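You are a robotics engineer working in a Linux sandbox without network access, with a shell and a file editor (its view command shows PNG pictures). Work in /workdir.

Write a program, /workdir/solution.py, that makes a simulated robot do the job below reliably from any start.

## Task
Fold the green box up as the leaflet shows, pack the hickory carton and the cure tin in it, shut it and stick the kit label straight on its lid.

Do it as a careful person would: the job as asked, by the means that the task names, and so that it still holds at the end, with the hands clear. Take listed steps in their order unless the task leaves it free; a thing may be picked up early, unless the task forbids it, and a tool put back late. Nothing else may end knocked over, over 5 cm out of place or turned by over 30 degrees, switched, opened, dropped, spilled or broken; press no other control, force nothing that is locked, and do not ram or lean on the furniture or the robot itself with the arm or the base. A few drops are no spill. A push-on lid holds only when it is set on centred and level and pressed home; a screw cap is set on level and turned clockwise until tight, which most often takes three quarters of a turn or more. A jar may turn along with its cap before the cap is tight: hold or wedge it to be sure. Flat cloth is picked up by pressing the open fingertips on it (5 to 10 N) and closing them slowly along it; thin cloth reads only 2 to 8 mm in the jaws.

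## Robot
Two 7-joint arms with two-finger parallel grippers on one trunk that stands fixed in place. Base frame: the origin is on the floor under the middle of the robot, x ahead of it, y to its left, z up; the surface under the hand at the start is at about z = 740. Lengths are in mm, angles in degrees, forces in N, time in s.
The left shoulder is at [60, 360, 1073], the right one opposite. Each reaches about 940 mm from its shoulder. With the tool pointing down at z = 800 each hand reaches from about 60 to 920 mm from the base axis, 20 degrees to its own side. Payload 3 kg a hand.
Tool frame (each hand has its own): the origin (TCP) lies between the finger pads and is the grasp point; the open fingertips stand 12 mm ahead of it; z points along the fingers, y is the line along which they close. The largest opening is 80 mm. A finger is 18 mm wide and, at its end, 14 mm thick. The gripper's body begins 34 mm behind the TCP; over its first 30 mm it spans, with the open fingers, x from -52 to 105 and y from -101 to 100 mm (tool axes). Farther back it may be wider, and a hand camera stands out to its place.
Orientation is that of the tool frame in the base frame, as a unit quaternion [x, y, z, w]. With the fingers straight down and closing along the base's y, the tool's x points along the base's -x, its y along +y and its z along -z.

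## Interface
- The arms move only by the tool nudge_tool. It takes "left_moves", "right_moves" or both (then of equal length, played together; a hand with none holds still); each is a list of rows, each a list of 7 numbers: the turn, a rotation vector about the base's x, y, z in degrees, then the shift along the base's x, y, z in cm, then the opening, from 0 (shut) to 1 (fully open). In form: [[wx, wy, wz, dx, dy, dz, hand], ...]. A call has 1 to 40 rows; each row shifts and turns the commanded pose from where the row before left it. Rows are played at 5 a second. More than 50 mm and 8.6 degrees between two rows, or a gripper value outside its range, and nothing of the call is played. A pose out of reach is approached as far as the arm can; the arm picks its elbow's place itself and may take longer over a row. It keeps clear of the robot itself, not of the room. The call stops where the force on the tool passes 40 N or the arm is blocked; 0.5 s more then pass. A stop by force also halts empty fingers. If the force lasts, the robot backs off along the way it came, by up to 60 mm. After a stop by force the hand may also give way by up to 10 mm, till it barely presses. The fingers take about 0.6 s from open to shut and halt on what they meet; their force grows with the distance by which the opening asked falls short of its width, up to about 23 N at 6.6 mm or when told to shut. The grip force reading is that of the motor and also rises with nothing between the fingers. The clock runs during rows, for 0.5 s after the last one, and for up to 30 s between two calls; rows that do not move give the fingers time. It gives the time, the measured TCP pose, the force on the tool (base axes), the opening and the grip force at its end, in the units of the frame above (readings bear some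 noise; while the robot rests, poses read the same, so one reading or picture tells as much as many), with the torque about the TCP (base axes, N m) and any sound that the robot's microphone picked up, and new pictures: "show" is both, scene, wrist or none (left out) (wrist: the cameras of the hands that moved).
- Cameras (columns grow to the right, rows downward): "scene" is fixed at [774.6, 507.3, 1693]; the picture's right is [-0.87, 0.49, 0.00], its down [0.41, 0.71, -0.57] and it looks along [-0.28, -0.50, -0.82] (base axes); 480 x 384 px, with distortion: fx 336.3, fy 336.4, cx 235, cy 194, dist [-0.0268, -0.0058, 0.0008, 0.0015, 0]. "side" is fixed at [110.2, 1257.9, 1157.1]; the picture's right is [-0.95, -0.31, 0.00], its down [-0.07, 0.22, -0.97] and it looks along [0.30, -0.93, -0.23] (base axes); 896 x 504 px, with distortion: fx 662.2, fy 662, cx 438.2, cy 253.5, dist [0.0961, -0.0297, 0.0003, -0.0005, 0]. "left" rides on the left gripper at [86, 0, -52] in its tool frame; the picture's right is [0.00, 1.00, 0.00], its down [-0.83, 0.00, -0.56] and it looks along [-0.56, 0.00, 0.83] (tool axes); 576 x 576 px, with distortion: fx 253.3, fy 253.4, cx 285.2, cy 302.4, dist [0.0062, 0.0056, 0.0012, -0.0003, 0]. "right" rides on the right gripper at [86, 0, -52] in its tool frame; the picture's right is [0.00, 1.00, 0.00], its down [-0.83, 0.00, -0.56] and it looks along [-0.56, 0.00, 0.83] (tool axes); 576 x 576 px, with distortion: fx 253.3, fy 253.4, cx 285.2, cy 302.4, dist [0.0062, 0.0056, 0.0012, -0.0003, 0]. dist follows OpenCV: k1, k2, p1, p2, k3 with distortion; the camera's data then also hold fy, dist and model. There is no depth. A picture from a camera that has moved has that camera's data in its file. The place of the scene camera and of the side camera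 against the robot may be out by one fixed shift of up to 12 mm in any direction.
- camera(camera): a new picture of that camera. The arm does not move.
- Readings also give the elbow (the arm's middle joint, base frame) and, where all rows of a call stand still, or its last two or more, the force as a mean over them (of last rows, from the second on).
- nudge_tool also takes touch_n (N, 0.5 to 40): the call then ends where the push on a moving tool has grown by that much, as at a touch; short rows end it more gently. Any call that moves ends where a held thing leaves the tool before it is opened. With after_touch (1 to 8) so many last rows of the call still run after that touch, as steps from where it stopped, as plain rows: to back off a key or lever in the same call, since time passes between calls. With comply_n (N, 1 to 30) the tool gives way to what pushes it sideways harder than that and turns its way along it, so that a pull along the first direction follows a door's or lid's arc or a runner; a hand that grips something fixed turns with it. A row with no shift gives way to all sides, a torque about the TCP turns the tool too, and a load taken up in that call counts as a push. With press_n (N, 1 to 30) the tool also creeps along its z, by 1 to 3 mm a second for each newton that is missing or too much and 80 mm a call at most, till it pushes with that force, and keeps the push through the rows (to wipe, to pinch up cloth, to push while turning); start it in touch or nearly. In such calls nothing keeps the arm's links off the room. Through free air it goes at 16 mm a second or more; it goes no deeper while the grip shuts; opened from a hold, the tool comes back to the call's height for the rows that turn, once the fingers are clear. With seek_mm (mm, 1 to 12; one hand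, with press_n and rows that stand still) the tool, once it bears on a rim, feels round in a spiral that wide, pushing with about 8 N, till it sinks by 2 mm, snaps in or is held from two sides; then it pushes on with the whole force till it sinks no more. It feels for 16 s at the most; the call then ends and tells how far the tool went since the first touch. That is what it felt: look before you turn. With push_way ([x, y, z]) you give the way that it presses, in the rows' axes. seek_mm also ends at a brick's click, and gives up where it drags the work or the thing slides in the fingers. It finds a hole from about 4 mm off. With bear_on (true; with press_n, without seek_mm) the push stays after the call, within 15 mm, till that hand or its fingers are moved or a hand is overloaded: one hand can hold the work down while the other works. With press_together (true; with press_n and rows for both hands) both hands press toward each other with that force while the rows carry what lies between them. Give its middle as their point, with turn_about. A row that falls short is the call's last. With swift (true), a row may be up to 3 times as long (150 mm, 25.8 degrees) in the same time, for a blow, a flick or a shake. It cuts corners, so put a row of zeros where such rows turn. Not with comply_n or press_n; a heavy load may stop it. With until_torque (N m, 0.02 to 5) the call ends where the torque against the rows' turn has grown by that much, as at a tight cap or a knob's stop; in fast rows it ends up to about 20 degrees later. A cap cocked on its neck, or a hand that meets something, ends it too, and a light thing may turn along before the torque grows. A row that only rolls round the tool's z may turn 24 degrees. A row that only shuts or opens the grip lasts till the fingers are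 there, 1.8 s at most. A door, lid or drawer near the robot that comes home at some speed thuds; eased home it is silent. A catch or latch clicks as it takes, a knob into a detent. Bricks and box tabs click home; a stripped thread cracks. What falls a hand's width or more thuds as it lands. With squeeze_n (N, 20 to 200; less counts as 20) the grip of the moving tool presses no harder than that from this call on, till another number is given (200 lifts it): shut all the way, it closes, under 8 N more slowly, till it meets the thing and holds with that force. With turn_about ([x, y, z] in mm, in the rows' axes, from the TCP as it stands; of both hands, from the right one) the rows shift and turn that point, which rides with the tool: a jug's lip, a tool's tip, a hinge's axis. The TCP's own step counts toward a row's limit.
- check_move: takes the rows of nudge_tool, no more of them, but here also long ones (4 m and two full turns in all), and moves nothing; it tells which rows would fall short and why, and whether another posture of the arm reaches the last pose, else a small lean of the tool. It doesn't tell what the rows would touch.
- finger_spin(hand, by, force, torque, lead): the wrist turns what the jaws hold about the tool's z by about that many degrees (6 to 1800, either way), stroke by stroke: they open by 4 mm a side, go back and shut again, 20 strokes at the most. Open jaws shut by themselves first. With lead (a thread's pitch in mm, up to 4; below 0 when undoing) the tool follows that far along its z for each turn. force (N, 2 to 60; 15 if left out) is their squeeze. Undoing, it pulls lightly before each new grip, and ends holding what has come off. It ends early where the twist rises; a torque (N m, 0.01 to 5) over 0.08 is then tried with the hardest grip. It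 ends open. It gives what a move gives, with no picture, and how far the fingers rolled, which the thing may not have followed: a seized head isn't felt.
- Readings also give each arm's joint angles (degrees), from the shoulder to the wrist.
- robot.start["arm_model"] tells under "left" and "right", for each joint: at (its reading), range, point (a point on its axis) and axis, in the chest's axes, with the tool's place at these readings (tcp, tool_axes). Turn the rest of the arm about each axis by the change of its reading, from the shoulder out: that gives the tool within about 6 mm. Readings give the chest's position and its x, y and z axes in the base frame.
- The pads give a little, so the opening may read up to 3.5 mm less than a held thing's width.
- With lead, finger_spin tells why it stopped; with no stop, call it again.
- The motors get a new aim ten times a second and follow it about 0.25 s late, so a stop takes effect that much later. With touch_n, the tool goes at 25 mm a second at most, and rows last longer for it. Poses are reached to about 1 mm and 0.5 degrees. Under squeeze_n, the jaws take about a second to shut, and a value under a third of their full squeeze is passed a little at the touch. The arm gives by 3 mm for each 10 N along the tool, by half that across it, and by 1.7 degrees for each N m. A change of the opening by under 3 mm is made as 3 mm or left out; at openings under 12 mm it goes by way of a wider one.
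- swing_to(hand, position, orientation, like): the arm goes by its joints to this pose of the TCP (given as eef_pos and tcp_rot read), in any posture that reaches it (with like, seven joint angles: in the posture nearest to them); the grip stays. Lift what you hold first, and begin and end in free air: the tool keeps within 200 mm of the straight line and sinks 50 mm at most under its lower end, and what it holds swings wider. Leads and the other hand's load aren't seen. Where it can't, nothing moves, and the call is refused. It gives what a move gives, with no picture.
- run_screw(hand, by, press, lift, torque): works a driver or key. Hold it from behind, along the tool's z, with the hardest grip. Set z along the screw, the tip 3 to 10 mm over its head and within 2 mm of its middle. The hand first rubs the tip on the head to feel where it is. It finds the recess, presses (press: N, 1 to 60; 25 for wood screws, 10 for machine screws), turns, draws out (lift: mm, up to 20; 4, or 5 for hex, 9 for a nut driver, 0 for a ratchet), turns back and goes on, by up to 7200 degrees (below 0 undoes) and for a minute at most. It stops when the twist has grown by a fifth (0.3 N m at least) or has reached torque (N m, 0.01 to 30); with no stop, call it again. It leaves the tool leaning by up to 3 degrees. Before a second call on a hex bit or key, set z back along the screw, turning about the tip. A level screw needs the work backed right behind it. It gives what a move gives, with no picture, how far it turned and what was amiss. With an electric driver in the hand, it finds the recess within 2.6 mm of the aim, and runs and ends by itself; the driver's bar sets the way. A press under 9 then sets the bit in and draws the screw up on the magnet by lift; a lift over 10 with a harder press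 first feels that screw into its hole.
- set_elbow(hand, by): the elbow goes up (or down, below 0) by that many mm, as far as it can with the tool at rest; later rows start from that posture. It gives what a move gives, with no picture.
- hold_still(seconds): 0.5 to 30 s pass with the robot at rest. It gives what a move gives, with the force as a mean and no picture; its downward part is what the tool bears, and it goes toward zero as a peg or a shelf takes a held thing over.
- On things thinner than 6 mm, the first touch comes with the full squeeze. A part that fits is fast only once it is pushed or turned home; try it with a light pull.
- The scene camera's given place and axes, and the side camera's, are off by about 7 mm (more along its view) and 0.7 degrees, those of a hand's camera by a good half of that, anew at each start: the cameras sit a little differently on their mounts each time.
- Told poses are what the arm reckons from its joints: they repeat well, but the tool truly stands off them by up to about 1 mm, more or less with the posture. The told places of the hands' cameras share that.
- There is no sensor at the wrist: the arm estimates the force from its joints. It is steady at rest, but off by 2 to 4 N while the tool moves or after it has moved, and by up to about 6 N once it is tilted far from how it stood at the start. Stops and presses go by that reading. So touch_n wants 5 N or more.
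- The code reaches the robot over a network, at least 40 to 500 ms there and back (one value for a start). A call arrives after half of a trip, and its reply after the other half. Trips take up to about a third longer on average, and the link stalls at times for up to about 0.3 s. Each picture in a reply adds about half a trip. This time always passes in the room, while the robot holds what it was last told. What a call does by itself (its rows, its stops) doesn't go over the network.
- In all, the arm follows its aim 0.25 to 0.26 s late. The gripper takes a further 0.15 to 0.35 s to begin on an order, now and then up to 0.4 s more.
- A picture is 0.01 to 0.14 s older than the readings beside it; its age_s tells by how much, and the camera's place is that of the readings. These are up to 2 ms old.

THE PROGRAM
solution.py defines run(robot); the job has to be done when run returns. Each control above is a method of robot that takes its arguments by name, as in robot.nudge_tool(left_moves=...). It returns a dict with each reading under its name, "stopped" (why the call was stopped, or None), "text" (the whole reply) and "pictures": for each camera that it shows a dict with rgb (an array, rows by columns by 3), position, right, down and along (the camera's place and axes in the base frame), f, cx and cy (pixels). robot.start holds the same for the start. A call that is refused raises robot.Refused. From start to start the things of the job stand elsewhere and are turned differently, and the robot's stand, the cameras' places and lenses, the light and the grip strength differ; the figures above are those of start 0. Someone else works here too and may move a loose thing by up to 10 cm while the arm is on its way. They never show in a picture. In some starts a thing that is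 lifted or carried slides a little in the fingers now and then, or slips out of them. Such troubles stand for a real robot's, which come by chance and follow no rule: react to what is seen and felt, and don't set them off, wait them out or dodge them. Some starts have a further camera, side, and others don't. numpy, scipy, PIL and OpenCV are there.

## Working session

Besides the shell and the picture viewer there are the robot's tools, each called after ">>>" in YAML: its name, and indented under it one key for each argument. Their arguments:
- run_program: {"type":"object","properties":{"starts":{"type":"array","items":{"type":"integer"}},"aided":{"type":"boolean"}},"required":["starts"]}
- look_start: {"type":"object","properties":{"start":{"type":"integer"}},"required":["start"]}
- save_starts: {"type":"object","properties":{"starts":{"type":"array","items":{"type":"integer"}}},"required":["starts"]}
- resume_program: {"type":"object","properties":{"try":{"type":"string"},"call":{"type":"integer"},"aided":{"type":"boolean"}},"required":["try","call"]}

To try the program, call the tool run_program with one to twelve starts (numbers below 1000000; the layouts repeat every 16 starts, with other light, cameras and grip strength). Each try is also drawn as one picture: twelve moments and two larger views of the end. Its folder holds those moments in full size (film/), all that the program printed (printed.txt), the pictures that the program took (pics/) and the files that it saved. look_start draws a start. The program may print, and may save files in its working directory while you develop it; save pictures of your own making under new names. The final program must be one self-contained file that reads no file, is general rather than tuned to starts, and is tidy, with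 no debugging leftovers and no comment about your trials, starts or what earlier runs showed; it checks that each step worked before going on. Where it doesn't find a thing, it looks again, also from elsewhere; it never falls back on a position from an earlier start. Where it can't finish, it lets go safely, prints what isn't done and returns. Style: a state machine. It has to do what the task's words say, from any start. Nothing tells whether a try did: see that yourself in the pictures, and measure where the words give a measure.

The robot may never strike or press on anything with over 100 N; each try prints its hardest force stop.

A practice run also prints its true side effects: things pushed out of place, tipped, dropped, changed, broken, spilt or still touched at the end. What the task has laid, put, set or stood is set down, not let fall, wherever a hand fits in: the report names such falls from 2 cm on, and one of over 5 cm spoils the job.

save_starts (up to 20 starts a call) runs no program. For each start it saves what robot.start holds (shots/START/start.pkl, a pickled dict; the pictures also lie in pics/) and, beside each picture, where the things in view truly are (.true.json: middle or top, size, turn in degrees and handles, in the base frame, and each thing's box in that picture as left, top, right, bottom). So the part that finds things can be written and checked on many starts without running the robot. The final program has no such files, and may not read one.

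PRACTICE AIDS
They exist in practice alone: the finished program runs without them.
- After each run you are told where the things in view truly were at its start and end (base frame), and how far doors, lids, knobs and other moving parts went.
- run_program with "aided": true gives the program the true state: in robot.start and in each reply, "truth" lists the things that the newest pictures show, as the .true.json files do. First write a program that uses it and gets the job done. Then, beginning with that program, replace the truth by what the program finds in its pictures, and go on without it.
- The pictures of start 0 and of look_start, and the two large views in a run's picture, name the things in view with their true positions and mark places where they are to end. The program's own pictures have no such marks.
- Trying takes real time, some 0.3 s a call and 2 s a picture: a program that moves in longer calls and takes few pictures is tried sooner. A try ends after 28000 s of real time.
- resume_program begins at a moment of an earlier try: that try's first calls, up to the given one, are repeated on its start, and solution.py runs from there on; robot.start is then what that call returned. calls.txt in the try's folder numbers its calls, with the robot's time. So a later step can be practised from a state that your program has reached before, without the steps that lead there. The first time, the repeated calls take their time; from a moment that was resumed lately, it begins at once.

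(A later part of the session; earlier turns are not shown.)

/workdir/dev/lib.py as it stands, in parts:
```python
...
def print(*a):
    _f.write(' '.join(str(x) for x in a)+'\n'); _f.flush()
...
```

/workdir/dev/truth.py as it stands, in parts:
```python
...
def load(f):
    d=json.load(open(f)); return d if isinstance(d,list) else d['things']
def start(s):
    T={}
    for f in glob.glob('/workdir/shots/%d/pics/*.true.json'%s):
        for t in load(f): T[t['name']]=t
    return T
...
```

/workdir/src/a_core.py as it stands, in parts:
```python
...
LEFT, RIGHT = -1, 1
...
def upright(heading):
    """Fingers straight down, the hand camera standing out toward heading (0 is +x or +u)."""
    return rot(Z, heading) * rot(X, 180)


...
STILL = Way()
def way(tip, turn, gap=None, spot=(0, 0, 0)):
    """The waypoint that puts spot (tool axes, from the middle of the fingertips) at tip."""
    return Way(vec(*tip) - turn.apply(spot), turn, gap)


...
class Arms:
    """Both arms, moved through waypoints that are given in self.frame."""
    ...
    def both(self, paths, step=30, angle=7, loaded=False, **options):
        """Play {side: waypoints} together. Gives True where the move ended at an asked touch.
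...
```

>>> run_program:
  starts: [0,1,2,3,4,5,6,7]
  aided: true

```text
start 0: the program crashed; ended at 0 s after 0 calls; force stops 0; side effects: none; picture: runs/077_start0/film.png
truly, at the start (base frame, mm): green box middle [406.0, 74.0, 741.0], turned -97.0 degrees; hickory carton middle [616.0, 306.0, 750.0], turned -112.0 degrees; green box inside top [410.0, 73.0, 743.0], turned -97.0 degrees; cure tin middle [514.0, 432.0, 750.0], turned -70.0 degrees; kit label middle [393.0, -383.0, 815.0], turned -61.0 degrees; green box right lid wing middle [587.0, -72.0, 741.0], turned to 0.0 degrees (shut 90.0, open 0.0); green box right back ear middle [486.0, -73.0, 741.0], turned to 0.0 degrees (shut 90.0, open 0.0); green box left inner wall middle [434.0, 284.0, 741.0], turned to 0.0 degrees (shut 90.0, open 0.0); green box lid middle [601.0, 48.0, 741.0], turned to -0.0 degrees (shut 90.0, open 0.0); green box tuck flap middle [694.0, 36.0, 741.0], turned to -0.0 degrees (shut 90.0, open 0.0); green box left wall top middle [429.0, 249.0, 741.0], turned to 0.0 degrees (shut 90.0, open 0.0); green box back wall middle [505.0, 61.0, 741.0], turned to -0.0 degrees (shut 90.0, open 0.0); green box right wall top middle [383.0, -102.0, 741.0], turned to 0.0 degrees (shut 90.0, open 0.0); green box right outer wall middle [388.0, -66.0, 741.0], turned to 0.0 degrees (shut 90.0, open 0.0); green box right inner wall middle [379.0, -137.0, 741.0], turned to 0.0 degrees (shut 90.0, open 0.0); crisp maple rasher middle [528.0, 710.0, 815.0], turned 0.0 degrees
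truly, at the end (base frame, mm): green box middle [406.0, 74.0, 741.0], turned -97.0 degrees; hickory carton middle [616.0, 306.0, 750.0], turned -112.0 degrees; green box inside top [410.0, 73.0, 743.0], turned -97.0 degrees; cure tin middle [514.0, 432.0, 750.0], turned -70.0 degrees; kit label middle [393.0, -383.0, 815.0], turned -61.0 degrees; green box right lid wing middle [587.0, -72.0, 741.0], turned to 0.0 degrees (shut 90.0, open 0.0); green box right back ear middle [486.0, -73.0, 741.0], turned to 0.0 degrees (shut 90.0, open 0.0); green box left inner wall middle [434.0, 284.0, 741.0], turned to 0.0 degrees (shut 90.0, open 0.0); green box lid middle [601.0, 48.0, 741.0], turned to -0.0 degrees (shut 90.0, open 0.0); green box tuck flap middle [694.0, 36.0, 741.0], turned to -0.0 degrees (shut 90.0, open 0.0); green box left wall top middle [429.0, 249.0, 741.0], turned to 0.0 degrees (shut 90.0, open 0.0); green box back wall middle [505.0, 61.0, 741.0], turned to -0.0 degrees (shut 90.0, open 0.0); green box right wall top middle [383.0, -102.0, 741.0], turned to 0.0 degrees (shut 90.0, open 0.0); green box right outer wall middle [388.0, -66.0, 741.0], turned to 0.0 degrees (shut 90.0, open 0.0); green box right inner wall middle [379.0, -137.0, 741.0], turned to 0.0 degrees (shut 90.0, open 0.0); crisp maple rasher middle [528.0, 710.0, 815.0], turned 0.0 degrees
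truly, parts that move: green box right lid wing turns from 90 (shut) to 0 (open) degrees: 0 at the start, 0 to 0 on the way, 0 at the end; green box right back ear turns from 90 (shut) to 0 (open) degrees: 0 at the start, 0 to 0 on the way, 0 at the end; green box left inner wall turns from 90 (shut) to 0 (open) degrees: 0 at the start, 0 to 0 on the way, 0 at the end; green box lid turns from 90 (shut) to 0 (open) degrees: -0 at the start, -0 to -0 on the way, -0 at the end; green box tuck flap turns from 90 (shut) to 0 (open) degrees: -0 at the start, -0 to -0 on the way, -0 at the end; green box left wall top turns from 90 (shut) to 0 (open) degrees: 0 at the start, 0 to 0 on the way, 0 at the end; green box back wall turns from 90 (shut) to 0 (open) degrees: -0 at the start, -0 to -0 on the way, -0 at the end; green box right wall top turns from 90 (shut) to 0 (open) degrees: 0 at the start, 0 to 0 on the way, 0 at the end
Traceback (most recent call last):
  File "solution.py", line 209
    a.both({LEFT: [way((*l,300), upright(lh), 80)]+[STILL]*2*show, RIGHT: [way((*r,300), upright(rh), 80)]+[STILL]*2*show], }, step=45, angle=8.4, **({'show': 'wrist'} if show else {}))
                                                                                                                         ^
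SyntaxError: closing parenthesis ']' does not match opening parenthesis '{'

start 1: the program crashed; ended at 0 s after 0 calls; force stops 0; side effects: none; picture: runs/077_start1/film.png
truly, at the start (base frame, mm): green box middle [488.0, 8.0, 741.0], turned -87.0 degrees; hickory carton middle [673.0, 294.0, 750.0], turned -88.0 degrees; green box inside top [492.0, 8.0, 743.0], turned -87.0 degrees; cure tin middle [503.0, 460.0, 750.0], turned -61.0 degrees; kit label middle [603.0, -306.0, 815.0], turned -118.0 degrees; label feeder middle [626.0, -318.0, 777.0], turned -118.0 degrees; green box left inner wall middle [476.0, 220.0, 741.0], turned to 0.0 degrees (shut 90.0, open 0.0); green box left wall top middle [478.0, 185.0, 741.0], turned to 0.0 degrees (shut 90.0, open 0.0); green box right back ear middle [594.0, -121.0, 741.0], turned to 0.0 degrees (shut 90.0, open 0.0); green box right lid wing middle [693.0, -102.0, 741.0], turned to 0.0 degrees (shut 90.0, open 0.0); green box left outer wall middle [480.0, 149.0, 741.0], turned to 0.0 degrees (shut 90.0, open 0.0); green box right inner wall middle [501.0, -204.0, 741.0], turned to 0.0 degrees (shut 90.0, open 0.0); green box right wall top middle [499.0, -169.0, 741.0], turned to 0.0 degrees (shut 90.0, open 0.0); green box left front ear middle [383.0, 137.0, 741.0], turned to -0.0 degrees (shut 90.0, open 0.0); green box right outer wall middle [497.0, -133.0, 741.0], turned to 0.0 degrees (shut 90.0, open 0.0); green box left back ear middle [578.0, 148.0, 741.0], turned to 0.0 degrees (shut 90.0, open 0.0)
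truly, at the end (base frame, mm): green box middle [488.0, 8.0, 741.0], turned -87.0 degrees; hickory carton middle [673.0, 294.0, 750.0], turned -88.0 degrees; green box inside top [492.0, 8.0, 743.0], turned -87.0 degrees; cure tin middle [503.0, 460.0, 750.0], turned -61.0 degrees; kit label middle [603.0, -306.0, 815.0], turned -118.0 degrees; label feeder middle [626.0, -318.0, 777.0], turned -118.0 degrees; green box left inner wall middle [476.0, 220.0, 741.0], turned to 0.0 degrees (shut 90.0, open 0.0); green box left wall top middle [478.0, 185.0, 741.0], turned to 0.0 degrees (shut 90.0, open 0.0); green box right back ear middle [594.0, -121.0, 741.0], turned to 0.0 degrees (shut 90.0, open 0.0); green box right lid wing middle [693.0, -102.0, 741.0], turned to 0.0 degrees (shut 90.0, open 0.0); green box left outer wall middle [480.0, 149.0, 741.0], turned to 0.0 degrees (shut 90.0, open 0.0); green box right inner wall middle [501.0, -204.0, 741.0], turned to 0.0 degrees (shut 90.0, open 0.0); green box right wall top middle [499.0, -169.0, 741.0], turned to 0.0 degrees (shut 90.0, open 0.0); green box left front ear middle [383.0, 137.0, 741.0], turned to -0.0 degrees (shut 90.0, open 0.0); green box right outer wall middle [497.0, -133.0, 741.0], turned to 0.0 degrees (shut 90.0, open 0.0); green box left back ear middle [578.0, 148.0, 741.0], turned to 0.0 degrees (shut 90.0, open 0.0)
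truly, parts that move: green box left inner wall turns from 90 (shut) to 0 (open) degrees: 0 at the start, 0 to 0 on the way, 0 at the end; green box left wall top turns from 90 (shut) to 0 (open) degrees: 0 at the start, 0 to 0 on the way, 0 at the end; green box right back ear turns from 90 (shut) to 0 (open) degrees: 0 at the start, 0 to 0 on the way, 0 at the end; green box right lid wing turns from 90 (shut) to 0 (open) degrees: 0 at the start, 0 to 0 on the way, 0 at the end; green box left outer wall turns from 90 (shut) to 0 (open) degrees: 0 at the start, 0 to 0 on the way, 0 at the end; green box right inner wall turns from 90 (shut) to 0 (open) degrees: 0 at the start, 0 to 0 on the way, 0 at the end; green box right wall top turns from 90 (shut) to 0 (open) degrees: 0 at the start, 0 to 0 on the way, 0 at the end; green box left front ear turns from 90 (shut) to 0 (open) degrees: -0 at the start, -0 to -0 on the way, -0 at the end
Traceback (most recent call last):
  File "solution.py", line 209
    a.both({LEFT: [way((*l,300), upright(lh), 80)]+[STILL]*2*show, RIGHT: [way((*r,300), upright(rh), 80)]+[STILL]*2*show], }, step=45, angle=8.4, **({'show': 'wrist'} if show else {}))
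                                                                                                                         ^
SyntaxError: closing parenthesis ']' does not match opening parenthesis '{'

start 2: the program crashed; ended at 0 s after 0 calls; force stops 0; side effects: none; picture: runs/077_start2/film.png
truly, at the start (base frame, mm): green box middle [398.0, 124.0, 741.0], turned -126.0 degrees; hickory carton middle [592.0, 424.0, 750.0], turned 120.0 degrees; green box inside top [401.0, 121.0, 743.0], turned -126.0 degrees; cure tin middle [334.0, 430.0, 750.0], turned -97.0 degrees; kit label middle [327.0, -272.0, 815.0], turned -113.0 degrees; green box lid middle [556.0, 7.0, 741.0], turned to -0.0 degrees (shut 90.0, open 0.0); green box left lid wing middle [629.0, 104.0, 741.0], turned to 0.0 degrees (shut 90.0, open 0.0); green box back wall middle [478.0, 65.0, 741.0], turned to -0.0 degrees (shut 90.0, open 0.0); green box tuck flap middle [631.0, -48.0, 741.0], turned to -0.0 degrees (shut 90.0, open 0.0); green box left back ear middle [556.0, 174.0, 741.0], turned to 0.0 degrees (shut 90.0, open 0.0); green box right lid wing middle [485.0, -91.0, 741.0], turned to 0.0 degrees (shut 90.0, open 0.0); green box left inner wall middle [523.0, 295.0, 741.0], turned to 0.0 degrees (shut 90.0, open 0.0); green box left wall top middle [503.0, 266.0, 741.0], turned to 0.0 degrees (shut 90.0, open 0.0); green box left front ear middle [399.0, 290.0, 741.0], turned to -0.0 degrees (shut 90.0, open 0.0); green box right back ear middle [396.0, -43.0, 741.0], turned to 0.0 degrees (shut 90.0, open 0.0); green box left outer wall middle [481.0, 237.0, 741.0], turned to 0.0 degrees (shut 90.0, open 0.0)
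truly, at the end (base frame, mm): green box middle [398.0, 124.0, 741.0], turned -126.0 degrees; hickory carton middle [592.0, 424.0, 750.0], turned 120.0 degrees; green box inside top [401.0, 121.0, 743.0], turned -126.0 degrees; cure tin middle [334.0, 430.0, 750.0], turned -97.0 degrees; kit label middle [327.0, -272.0, 815.0], turned -113.0 degrees; green box lid middle [556.0, 7.0, 741.0], turned to -0.0 degrees (shut 90.0, open 0.0); green box left lid wing middle [629.0, 104.0, 741.0], turned to 0.0 degrees (shut 90.0, open 0.0); green box back wall middle [478.0, 65.0, 741.0], turned to -0.0 degrees (shut 90.0, open 0.0); green box tuck flap middle [631.0, -48.0, 741.0], turned to -0.0 degrees (shut 90.0, open 0.0); green box left back ear middle [556.0, 174.0, 741.0], turned to 0.0 degrees (shut 90.0, open 0.0); green box right lid wing middle [485.0, -91.0, 741.0], turned to 0.0 degrees (shut 90.0, open 0.0); green box left inner wall middle [523.0, 295.0, 741.0], turned to 0.0 degrees (shut 90.0, open 0.0); green box left wall top middle [503.0, 266.0, 741.0], turned to 0.0 degrees (shut 90.0, open 0.0); green box left front ear middle [399.0, 290.0, 741.0], turned to -0.0 degrees (shut 90.0, open 0.0); green box right back ear middle [396.0, -43.0, 741.0], turned to 0.0 degrees (shut 90.0, open 0.0); green box left outer wall middle [481.0, 237.0, 741.0], turned to 0.0 degrees (shut 90.0, open 0.0)
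truly, parts that move: green box lid turns from 90 (shut) to 0 (open) degrees: -0 at the start, -0 to -0 on the way, -0 at the end; green box left lid wing turns from 90 (shut) to 0 (open) degrees: 0 at the start, 0 to 0 on the way, 0 at the end; green box back wall turns from 90 (shut) to 0 (open) degrees: -0 at the start, -0 to -0 on the way, -0 at the end; green box tuck flap turns from 90 (shut) to 0 (open) degrees: -0 at the start, -0 to -0 on the way, -0 at the end; green box left back ear turns from 90 (shut) to 0 (open) degrees: 0 at the start, 0 to 0 on the way, 0 at the end; green box right lid wing turns from 90 (shut) to 0 (open) degrees: 0 at the start, 0 to 0 on the way, 0 at the end; green box left inner wall turns from 90 (shut) to 0 (open) degrees: 0 at the start, 0 to 0 on the way, 0 at the end; green box left wall top turns from 90 (shut) to 0 (open) degrees: 0 at the start, 0 to 0 on the way, 0 at the end
Traceback (most recent call last):
  File "solution.py", line 209
    a.both({LEFT: [way((*l,300), upright(lh), 80)]+[STILL]*2*show, RIGHT: [way((*r,300), upright(rh), 80)]+[STILL]*2*show], }, step=45, angle=8.4, **({'show': 'wrist'} if show else {}))
                                                                                                                         ^
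SyntaxError: closing parenthesis ']' does not match opening parenthesis '{'

start 3: the program crashed; ended at 0 s after 0 calls; force stops 0; side effects: none; picture: runs/077_start3/film.png
truly, at the start (base frame, mm): green box middle [435.0, 110.0, 741.0], turned -120.0 degrees; hickory carton middle [671.0, 349.0, 750.0], turned -95.0 degrees; green box inside top [438.0, 108.0, 743.0], turned -120.0 degrees; cure tin middle [385.0, 348.0, 750.0], turned 67.0 degrees; kit label middle [498.0, -247.0, 815.0], turned -116.0 degrees; label feeder middle [521.0, -258.0, 777.0], turned -116.0 degrees; green box right lid wing middle [546.0, -94.0, 741.0], turned to 0.0 degrees (shut 90.0, open 0.0); green box left inner wall middle [540.0, 294.0, 742.0], turned to 0.0 degrees (shut 90.0, open 0.0); green box tuck flap middle [686.0, -35.0, 741.0], turned to -0.0 degrees (shut 90.0, open 0.0); green box lid middle [605.0, 12.0, 741.0], turned to -0.0 degrees (shut 90.0, open 0.0); green box left wall top middle [523.0, 263.0, 742.0], turned to 0.0 degrees (shut 90.0, open 0.0); curing kit leaflet middle [841.0, -14.0, 873.0], turned -95.0 degrees; green box left front ear middle [417.0, 276.0, 741.0], turned to -0.0 degrees (shut 90.0, open 0.0); green box right back ear middle [452.0, -56.0, 741.0], turned to 0.0 degrees (shut 90.0, open 0.0); green box left outer wall middle [505.0, 232.0, 742.0], turned to 0.0 degrees (shut 90.0, open 0.0); green box back wall middle [521.0, 61.0, 741.0], turned to 0.0 degrees (shut 90.0, open 0.0)
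truly, at the end (base frame, mm): green box middle [435.0, 110.0, 741.0], turned -120.0 degrees; hickory carton middle [671.0, 349.0, 750.0], turned -95.0 degrees; green box inside top [438.0, 108.0, 743.0], turned -120.0 degrees; cure tin middle [385.0, 348.0, 750.0], turned 67.0 degrees; kit label middle [498.0, -247.0, 815.0], turned -116.0 degrees; label feeder middle [521.0, -258.0, 777.0], turned -116.0 degrees; green box right lid wing middle [546.0, -94.0, 741.0], turned to 0.0 degrees (shut 90.0, open 0.0); green box left inner wall middle [540.0, 294.0, 742.0], turned to 0.0 degrees (shut 90.0, open 0.0); green box tuck flap middle [686.0, -35.0, 741.0], turned to -0.0 degrees (shut 90.0, open 0.0); green box lid middle [605.0, 12.0, 741.0], turned to -0.0 degrees (shut 90.0, open 0.0); green box left wall top middle [523.0, 263.0, 742.0], turned to 0.0 degrees (shut 90.0, open 0.0); curing kit leaflet middle [841.0, -14.0, 873.0], turned -95.0 degrees; green box left front ear middle [417.0, 276.0, 741.0], turned to -0.0 degrees (shut 90.0, open 0.0); green box right back ear middle [452.0, -56.0, 741.0], turned to 0.0 degrees (shut 90.0, open 0.0); green box left outer wall middle [505.0, 232.0, 742.0], turned to 0.0 degrees (shut 90.0, open 0.0); green box back wall middle [521.0, 61.0, 741.0], turned to 0.0 degrees (shut 90.0, open 0.0)
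truly, parts that move: green box right lid wing turns from 90 (shut) to 0 (open) degrees: 0 at the start, 0 to 0 on the way, 0 at the end; green box left inner wall turns from 90 (shut) to 0 (open) degrees: 0 at the start, 0 to 0 on the way, 0 at the end; green box tuck flap turns from 90 (shut) to 0 (open) degrees: -0 at the start, -0 to -0 on the way, -0 at the end; green box lid turns from 90 (shut) to 0 (open) degrees: -0 at the start, -0 to -0 on the way, -0 at the end; green box left wall top turns from 90 (shut) to 0 (open) degrees: 0 at the start, 0 to 0 on the way, 0 at the end; green box left front ear turns from 90 (shut) to 0 (open) degrees: -0 at the start, -0 to -0 on the way, -0 at the end; green box right back ear turns from 90 (shut) to 0 (open) degrees: 0 at the start, 0 to 0 on the way, 0 at the end; green box left outer wall turns from 90 (shut) to 0 (open) degrees: 0 at the start, 0 to 0 on the way, 0 at the end
Traceback (most recent call last):
  File "solution.py", line 209
    a.both({LEFT: [way((*l,300), upright(lh), 80)]+[STILL]*2*show, RIGHT: [way((*r,300), upright(rh), 80)]+[STILL]*2*show], }, step=45, angle=8.4, **({'show': 'wrist'} if show else {}))
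                                                                                                                         ^
SyntaxError: closing parenthesis ']' does not match opening parenthesis '{'

start 4: the program crashed; ended at 0 s after 0 calls; force stops 0; side effects: none; picture: runs/077_start4/film.png
truly, at the start (base frame, mm): green box middle [593.0, 122.0, 742.0], turned 172.0 degrees; hickory carton middle [726.0, 368.0, 750.0], turned 84.0 degrees; green box inside top [592.0, 118.0, 743.0], turned 172.0 degrees; cure tin middle [550.0, 325.0, 750.0], turned 117.0 degrees; kit label middle [553.0, -361.0, 815.0], turned -128.0 degrees; green box right front ear middle [472.0, 236.0, 742.0], turned to -0.0 degrees (shut 90.0, open 0.0); green box front wall middle [606.0, 220.0, 742.0], turned to -0.0 degrees (shut 90.0, open 0.0); green box right outer wall middle [453.0, 140.0, 742.0], turned to -0.0 degrees (shut 90.0, open 0.0); green box right wall top middle [418.0, 145.0, 742.0], turned to -0.0 degrees (shut 90.0, open 0.0); green box tuck flap middle [554.0, -166.0, 742.0], turned to 0.0 degrees (shut 90.0, open 0.0); green box left lid wing middle [687.0, -91.0, 742.0], turned to -0.0 degrees (shut 90.0, open 0.0); green box right inner wall middle [383.0, 150.0, 742.0], turned to -0.0 degrees (shut 90.0, open 0.0); green box lid middle [567.0, -73.0, 742.0], turned to -0.0 degrees (shut 90.0, open 0.0); crisp pepper rasher middle [504.0, 660.0, 815.0], turned 0.0 degrees; crisp herb rasher middle [566.0, 660.0, 815.0], turned 0.0 degrees; green box left front ear middle [740.0, 201.0, 742.0], turned to -0.0 degrees (shut 90.0, open 0.0)
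truly, at the end (base frame, mm): green box middle [593.0, 122.0, 742.0], turned 172.0 degrees; hickory carton middle [726.0, 368.0, 750.0], turned 84.0 degrees; green box inside top [592.0, 118.0, 743.0], turned 172.0 degrees; cure tin middle [550.0, 325.0, 750.0], turned 117.0 degrees; kit label middle [553.0, -361.0, 815.0], turned -128.0 degrees; green box right front ear middle [472.0, 236.0, 742.0], turned to -0.0 degrees (shut 90.0, open 0.0); green box front wall middle [606.0, 220.0, 742.0], turned to -0.0 degrees (shut 90.0, open 0.0); green box right outer wall middle [453.0, 140.0, 742.0], turned to -0.0 degrees (shut 90.0, open 0.0); green box right wall top middle [418.0, 145.0, 742.0], turned to -0.0 degrees (shut 90.0, open 0.0); green box tuck flap middle [554.0, -166.0, 742.0], turned to 0.0 degrees (shut 90.0, open 0.0); green box left lid wing middle [687.0, -91.0, 742.0], turned to -0.0 degrees (shut 90.0, open 0.0); green box right inner wall middle [383.0, 150.0, 742.0], turned to -0.0 degrees (shut 90.0, open 0.0); green box lid middle [567.0, -73.0, 742.0], turned to -0.0 degrees (shut 90.0, open 0.0); crisp pepper rasher middle [504.0, 660.0, 815.0], turned 0.0 degrees; crisp herb rasher middle [566.0, 660.0, 815.0], turned 0.0 degrees; green box left front ear middle [740.0, 201.0, 742.0], turned to -0.0 degrees (shut 90.0, open 0.0)
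truly, parts that move: green box right front ear turns from 90 (shut) to 0 (open) degrees: -0 at the start, -0 to -0 on the way, -0 at the end; green box front wall turns from 90 (shut) to 0 (open) degrees: -0 at the start, -0 to -0 on the way, -0 at the end; green box right outer wall turns from 90 (shut) to 0 (open) degrees: -0 at the start, -0 to -0 on the way, -0 at the end; green box right wall top turns from 90 (shut) to 0 (open) degrees: -0 at the start, -0 to -0 on the way, -0 at the end; green box tuck flap turns from 90 (shut) to 0 (open) degrees: 0 at the start, 0 to 0 on the way, 0 at the end; green box left lid wing turns from 90 (shut) to 0 (open) degrees: -0 at the start, -0 to -0 on the way, -0 at the end; green box right inner wall turns from 90 (shut) to 0 (open) degrees: -0 at the start, -0 to -0 on the way, -0 at the end; green box lid turns from 90 (shut) to 0 (open) degrees: -0 at the start, -0 to -0 on the way, -0 at the end
Traceback (most recent call last):
  File "solution.py", line 209
    a.both({LEFT: [way((*l,300), upright(lh), 80)]+[STILL]*2*show, RIGHT: [way((*r,300), upright(rh), 80)]+[STILL]*2*show], }, step=45, angle=8.4, **({'show': 'wrist'} if show else {}))
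                                                                                                                         ^
SyntaxError: closing parenthesis ']' does not match opening parenthesis '{'

start 5: the program crashed; ended at 0 s after 0 calls; force stops 0; side effects: none; picture: runs/077_start5/film.png
truly, at the start (base frame, mm): green box middle [469.0, 20.0, 741.0], turned -125.0 degrees; hickory carton middle [438.0, 367.0, 750.0], turned -105.0 degrees; green box inside top [472.0, 18.0, 743.0], turned -125.0 degrees; cure tin middle [692.0, 287.0, 750.0], turned -97.0 degrees; kit label middle [367.0, -332.0, 815.0], turned -78.0 degrees; green box left front ear middle [466.0, 187.0, 741.0], turned to -0.0 degrees (shut 90.0, open 0.0); green box right lid wing middle [562.0, -193.0, 741.0], turned to 0.0 degrees (shut 90.0, open 0.0); green box left inner wall middle [591.0, 194.0, 741.0], turned to 0.0 degrees (shut 90.0, open 0.0); green box lid middle [630.0, -92.0, 741.0], turned to -0.0 degrees (shut 90.0, open 0.0); green box left wall top middle [570.0, 165.0, 741.0], turned to 0.0 degrees (shut 90.0, open 0.0); green box right back ear middle [472.0, -146.0, 741.0], turned to 0.0 degrees (shut 90.0, open 0.0); green box left outer wall middle [550.0, 136.0, 741.0], turned to 0.0 degrees (shut 90.0, open 0.0); green box tuck flap middle [707.0, -146.0, 741.0], turned to -0.0 degrees (shut 90.0, open 0.0); green box back wall middle [550.0, -37.0, 741.0], turned to -0.0 degrees (shut 90.0, open 0.0); green box front wall middle [388.0, 77.0, 741.0], turned to 0.0 degrees (shut 90.0, open 0.0); label feeder middle [393.0, -326.0, 777.0], turned -78.0 degrees
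truly, at the end (base frame, mm): green box middle [469.0, 20.0, 741.0], turned -125.0 degrees; hickory carton middle [438.0, 367.0, 750.0], turned -105.0 degrees; green box inside top [472.0, 18.0, 743.0], turned -125.0 degrees; cure tin middle [692.0, 287.0, 750.0], turned -97.0 degrees; kit label middle [367.0, -332.0, 815.0], turned -78.0 degrees; green box left front ear middle [466.0, 187.0, 741.0], turned to -0.0 degrees (shut 90.0, open 0.0); green box right lid wing middle [562.0, -193.0, 741.0], turned to 0.0 degrees (shut 90.0, open 0.0); green box left inner wall middle [591.0, 194.0, 741.0], turned to 0.0 degrees (shut 90.0, open 0.0); green box lid middle [630.0, -92.0, 741.0], turned to -0.0 degrees (shut 90.0, open 0.0); green box left wall top middle [570.0, 165.0, 741.0], turned to 0.0 degrees (shut 90.0, open 0.0); green box right back ear middle [472.0, -146.0, 741.0], turned to 0.0 degrees (shut 90.0, open 0.0); green box left outer wall middle [550.0, 136.0, 741.0], turned to 0.0 degrees (shut 90.0, open 0.0); green box tuck flap middle [707.0, -146.0, 741.0], turned to -0.0 degrees (shut 90.0, open 0.0); green box back wall middle [550.0, -37.0, 741.0], turned to -0.0 degrees (shut 90.0, open 0.0); green box front wall middle [388.0, 77.0, 741.0], turned to 0.0 degrees (shut 90.0, open 0.0); label feeder middle [393.0, -326.0, 777.0], turned -78.0 degrees
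truly, parts that move: green box left front ear turns from 90 (shut) to 0 (open) degrees: -0 at the start, -0 to -0 on the way, -0 at the end; green box right lid wing turns from 90 (shut) to 0 (open) degrees: 0 at the start, 0 to 0 on the way, 0 at the end; green box left inner wall turns from 90 (shut) to 0 (open) degrees: 0 at the start, 0 to 0 on the way, 0 at the end; green box lid turns from 90 (shut) to 0 (open) degrees: -0 at the start, -0 to -0 on the way, -0 at the end; green box left wall top turns from 90 (shut) to 0 (open) degrees: 0 at the start, 0 to 0 on the way, 0 at the end; green box right back ear turns from 90 (shut) to 0 (open) degrees: 0 at the start, 0 to 0 on the way, 0 at the end; green box left outer wall turns from 90 (shut) to 0 (open) degrees: 0 at the start, 0 to 0 on the way, 0 at the end; green box tuck flap turns from 90 (shut) to 0 (open) degrees: -0 at the start, -0 to -0 on the way, -0 at the end
Traceback (most recent call last):
  File "solution.py", line 209
    a.both({LEFT: [way((*l,300), upright(lh), 80)]+[STILL]*2*show, RIGHT: [way((*r,300), upright(rh), 80)]+[STILL]*2*show], }, step=45, angle=8.4, **({'show': 'wrist'} if show else {}))
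                                                                                                                         ^
SyntaxError: closing parenthesis ']' does not match opening parenthesis '{'

start 6: the program crashed; ended at 0 s after 0 calls; force stops 0; side effects: none; picture: runs/077_start6/film.png
truly, at the start (base frame, mm): green box middle [520.0, 25.0, 741.0], turned -56.0 degrees; hickory carton middle [563.0, 283.0, 752.0], turned -85.0 degrees; green box inside top [524.0, 27.0, 743.0], turned -56.0 degrees; cure tin middle [508.0, 396.0, 750.0], turned -11.0 degrees; kit label middle [519.0, -405.0, 815.0], turned -93.0 degrees; green box left lid wing middle [616.0, 236.0, 741.0], turned to -0.0 degrees (shut 90.0, open 0.0); green box left back ear middle [526.0, 191.0, 741.0], turned to 0.0 degrees (shut 90.0, open 0.0); green box right inner wall middle [639.0, -151.0, 741.0], turned to 0.0 degrees (shut 90.0, open 0.0); green box right wall top middle [619.0, -122.0, 741.0], turned to 0.0 degrees (shut 90.0, open 0.0); green box right outer wall middle [599.0, -92.0, 741.0], turned to 0.0 degrees (shut 90.0, open 0.0); green box left inner wall middle [401.0, 201.0, 741.0], turned to 0.0 degrees (shut 90.0, open 0.0); green box left wall top middle [421.0, 171.0, 741.0], turned to 0.0 degrees (shut 90.0, open 0.0); green box right back ear middle [677.0, -32.0, 741.0], turned to 0.0 degrees (shut 90.0, open 0.0); green box left outer wall middle [441.0, 142.0, 741.0], turned to 0.0 degrees (shut 90.0, open 0.0); green box right front ear middle [515.0, -142.0, 741.0], turned to -0.0 degrees (shut 90.0, open 0.0); green box lid middle [683.0, 135.0, 741.0], turned to 0.0 degrees (shut 90.0, open 0.0)
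truly, at the end (base frame, mm): green box middle [520.0, 25.0, 741.0], turned -56.0 degrees; hickory carton middle [563.0, 283.0, 752.0], turned -85.0 degrees; green box inside top [524.0, 27.0, 743.0], turned -56.0 degrees; cure tin middle [508.0, 396.0, 750.0], turned -11.0 degrees; kit label middle [519.0, -405.0, 815.0], turned -93.0 degrees; green box left lid wing middle [616.0, 236.0, 741.0], turned to -0.0 degrees (shut 90.0, open 0.0); green box left back ear middle [526.0, 191.0, 741.0], turned to 0.0 degrees (shut 90.0, open 0.0); green box right inner wall middle [639.0, -151.0, 741.0], turned to 0.0 degrees (shut 90.0, open 0.0); green box right wall top middle [619.0, -122.0, 741.0], turned to 0.0 degrees (shut 90.0, open 0.0); green box right outer wall middle [599.0, -92.0, 741.0], turned to 0.0 degrees (shut 90.0, open 0.0); green box left inner wall middle [401.0, 201.0, 741.0], turned to 0.0 degrees (shut 90.0, open 0.0); green box left wall top middle [421.0, 171.0, 741.0], turned to 0.0 degrees (shut 90.0, open 0.0); green box right back ear middle [677.0, -32.0, 741.0], turned to 0.0 degrees (shut 90.0, open 0.0); green box left outer wall middle [441.0, 142.0, 741.0], turned to 0.0 degrees (shut 90.0, open 0.0); green box right front ear middle [515.0, -142.0, 741.0], turned to -0.0 degrees (shut 90.0, open 0.0); green box lid middle [683.0, 135.0, 741.0], turned to 0.0 degrees (shut 90.0, open 0.0)
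truly, parts that move: green box left lid wing turns from 90 (shut) to 0 (open) degrees: -0 at the start, -0 to -0 on the way, -0 at the end; green box left back ear turns from 90 (shut) to 0 (open) degrees: 0 at the start, 0 to 0 on the way, 0 at the end; green box right inner wall turns from 90 (shut) to 0 (open) degrees: 0 at the start, 0 to 0 on the way, 0 at the end; green box right wall top turns from 90 (shut) to 0 (open) degrees: 0 at the start, 0 to 0 on the way, 0 at the end; green box right outer wall turns from 90 (shut) to 0 (open) degrees: 0 at the start, 0 to 0 on the way, 0 at the end; green box left inner wall turns from 90 (shut) to 0 (open) degrees: 0 at the start, 0 to 0 on the way, 0 at the end; green box left wall top turns from 90 (shut) to 0 (open) degrees: 0 at the start, 0 to 0 on the way, 0 at the end; green box right back ear turns from 90 (shut) to 0 (open) degrees: 0 at the start, 0 to 0 on the way, 0 at the end
Traceback (most recent call last):
  File "solution.py", line 209
    a.both({LEFT: [way((*l,300), upright(lh), 80)]+[STILL]*2*show, RIGHT: [way((*r,300), upright(rh), 80)]+[STILL]*2*show], }, step=45, angle=8.4, **({'show': 'wrist'} if show else {}))
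                                                                                                                         ^
SyntaxError: closing parenthesis ']' does not match opening parenthesis '{'

start 7: the program crashed; ended at 0 s after 0 calls; force stops 0; side effects: none; picture: runs/077_start7/film.png
truly, at the start (base frame, mm): green box middle [492.0, 143.0, 742.0], turned -93.0 degrees; hickory carton middle [733.0, 451.0, 750.0], turned -71.0 degrees; green box inside top [496.0, 142.0, 743.0], turned -93.0 degrees; cure tin middle [520.0, 408.0, 752.0], turned -25.0 degrees; kit label middle [486.0, -283.0, 815.0], turned -123.0 degrees; green box right back ear middle [582.0, 2.0, 741.0], turned to 0.0 degrees (shut 90.0, open 0.0); green box left inner wall middle [504.0, 355.0, 742.0], turned to -0.0 degrees (shut 90.0, open 0.0); green box right lid wing middle [683.0, 10.0, 741.0], turned to 0.0 degrees (shut 90.0, open 0.0); green box right wall top middle [482.0, -34.0, 742.0], turned to -0.0 degrees (shut 90.0, open 0.0); green box right outer wall middle [484.0, 2.0, 742.0], turned to 0.0 degrees (shut 90.0, open 0.0); green box right inner wall middle [480.0, -69.0, 742.0], turned to -0.0 degrees (shut 90.0, open 0.0); green box left wall top middle [502.0, 319.0, 742.0], turned to -0.0 degrees (shut 90.0, open 0.0); green box left front ear middle [402.0, 283.0, 742.0], turned to -0.0 degrees (shut 90.0, open 0.0); green box left outer wall middle [500.0, 283.0, 742.0], turned to 0.0 degrees (shut 90.0, open 0.0); green box back wall middle [591.0, 137.0, 741.0], turned to 0.0 degrees (shut 90.0, open 0.0); green box lid middle [688.0, 132.0, 741.0], turned to -0.0 degrees (shut 90.0, open 0.0)
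truly, at the end (base frame, mm): green box middle [492.0, 143.0, 742.0], turned -93.0 degrees; hickory carton middle [733.0, 451.0, 750.0], turned -71.0 degrees; green box inside top [496.0, 142.0, 743.0], turned -93.0 degrees; cure tin middle [520.0, 408.0, 752.0], turned -25.0 degrees; kit label middle [486.0, -283.0, 815.0], turned -123.0 degrees; green box right back ear middle [582.0, 2.0, 741.0], turned to 0.0 degrees (shut 90.0, open 0.0); green box left inner wall middle [504.0, 355.0, 742.0], turned to -0.0 degrees (shut 90.0, open 0.0); green box right lid wing middle [683.0, 10.0, 741.0], turned to 0.0 degrees (shut 90.0, open 0.0); green box right wall top middle [482.0, -34.0, 742.0], turned to -0.0 degrees (shut 90.0, open 0.0); green box right outer wall middle [484.0, 2.0, 742.0], turned to 0.0 degrees (shut 90.0, open 0.0); green box right inner wall middle [480.0, -69.0, 742.0], turned to -0.0 degrees (shut 90.0, open 0.0); green box left wall top middle [502.0, 319.0, 742.0], turned to -0.0 degrees (shut 90.0, open 0.0); green box left front ear middle [402.0, 283.0, 742.0], turned to -0.0 degrees (shut 90.0, open 0.0); green box left outer wall middle [500.0, 283.0, 742.0], turned to 0.0 degrees (shut 90.0, open 0.0); green box back wall middle [591.0, 137.0, 741.0], turned to 0.0 degrees (shut 90.0, open 0.0); green box lid middle [688.0, 132.0, 741.0], turned to -0.0 degrees (shut 90.0, open 0.0)
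truly, parts that move: green box right back ear turns from 90 (shut) to 0 (open) degrees: 0 at the start, 0 to 0 on the way, 0 at the end; green box left inner wall turns from 90 (shut) to 0 (open) degrees: -0 at the start, -0 to -0 on the way, -0 at the end; green box right lid wing turns from 90 (shut) to 0 (open) degrees: 0 at the start, 0 to 0 on the way, 0 at the end; green box right wall top turns from 90 (shut) to 0 (open) degrees: -0 at the start, -0 to -0 on the way, -0 at the end; green box right outer wall turns from 90 (shut) to 0 (open) degrees: 0 at the start, 0 to 0 on the way, 0 at the end; green box right inner wall turns from 90 (shut) to 0 (open) degrees: -0 at the start, -0 to -0 on the way, -0 at the end; green box left wall top turns from 90 (shut) to 0 (open) degrees: -0 at the start, -0 to -0 on the way, -0 at the end; green box left front ear turns from 90 (shut) to 0 (open) degrees: -0 at the start, -0 to -0 on the way, -0 at the end
Traceback (most recent call last):
  File "solution.py", line 209
    a.both({LEFT: [way((*l,300), upright(lh), 80)]+[STILL]*2*show, RIGHT: [way((*r,300), upright(rh), 80)]+[STILL]*2*show], }, step=45, angle=8.4, **({'show': 'wrist'} if show else {}))
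                                                                                                                         ^
SyntaxError: closing parenthesis ']' does not match opening parenthesis '{'
```

```bash
cd /workdir; cat > dev/x_survey.py <<'E'
import pickle
def run(robot):
    a = Arms(robot); out = []
    def keep(): out.append({k: v for k, v in a.reading.items() if k != 'arm_model'})
    keep()
    for l, lh, r, rh, show in (((400,300),180,(400,-150),180,1), ((540,330),90,(540,-100),120,1), ((540,260),180,(540,-150),195,0), ((540,200),270,(540,-200),270,1)):
        a.both({LEFT: [way((*l,300), upright(lh), 80)]+[STILL]*2*show, RIGHT: [way((*r,300), upright(rh), 80)]+[STILL]*2*show}, step=45, angle=8.4, **({'show': 'wrist'} if show else {}))
        if show: keep()
    pickle.dump(out, open('survey.pkl', 'wb'))
E
cat > dev/stub.py <<'E'
"""ideal kinematic robot for dry runs"""
import numpy as np, pickle, copy
from scipy.spatial.transform import Rotation as Rot
class Stub:
    class Refused(Exception): pass
    def __init__(s, k=13):
        s.start = pickle.load(open('/workdir/shots/%d/start.pkl' % k, 'rb')); s.r = dict(s.start); s.r.update(stopped=None, text=''); s.n = 0; s.rows = 0; s.hook = None
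    def nudge_tool(s, left_moves=None, right_moves=None, show=None, **kw):
        s.n += 1; s.r = r = dict(s.r); r['stopped'] = None
        if left_moves and right_moves: assert len(left_moves) == len(right_moves)
        for h, mv in (('left', left_moves), ('right', right_moves)):
            if not mv: continue
            assert 1 <= len(mv) <= 40
            for w in mv:
                assert all(type(x) is float for x in w) and 0 <= w[6] <= 1 and np.linalg.norm(w[:3]) <= 8.6 and np.linalg.norm(w[3:6]) <= 5, w
                r[h+'_eef_pos'] = list(np.array(r[h+'_eef_pos'])+10*np.array(w[3:6]))
                r[h+'_tcp_rot'] = list((Rot.from_rotvec(w[:3], degrees=True)*Rot.from_quat(r[h+'_tcp_rot'])).as_quat()); r[h+'_finger_gap'] = 80*w[6]
        s.rows += len(left_moves or right_moves); r['time_s'] += 0.5+0.2*len(left_moves or right_moves)
        if 'touch_n' in kw: r['stopped'] = 'as much as was asked'
        if s.hook: s.hook(s, left_moves, right_moves, kw)
        return r
    def check_move(s, **kw): return {'text': 'every row is in reach'}
    def camera(s, camera): return {'pictures': {camera: s.start['pictures'][camera]}}
    def hold_still(s, seconds): return s.r
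if __name__ == '__main__':
    import runpy, os
    g = runpy.run_path('/workdir/solution.py'); os.chdir('/workdir/tmp'); r = Stub(); g['run'](r); print('dry ok', r.n, r.rows)
E
cat src/a_core.py dev/x_survey.py > solution.py; python3 dev/stub.py
```

```text
dry ok 4 44
```

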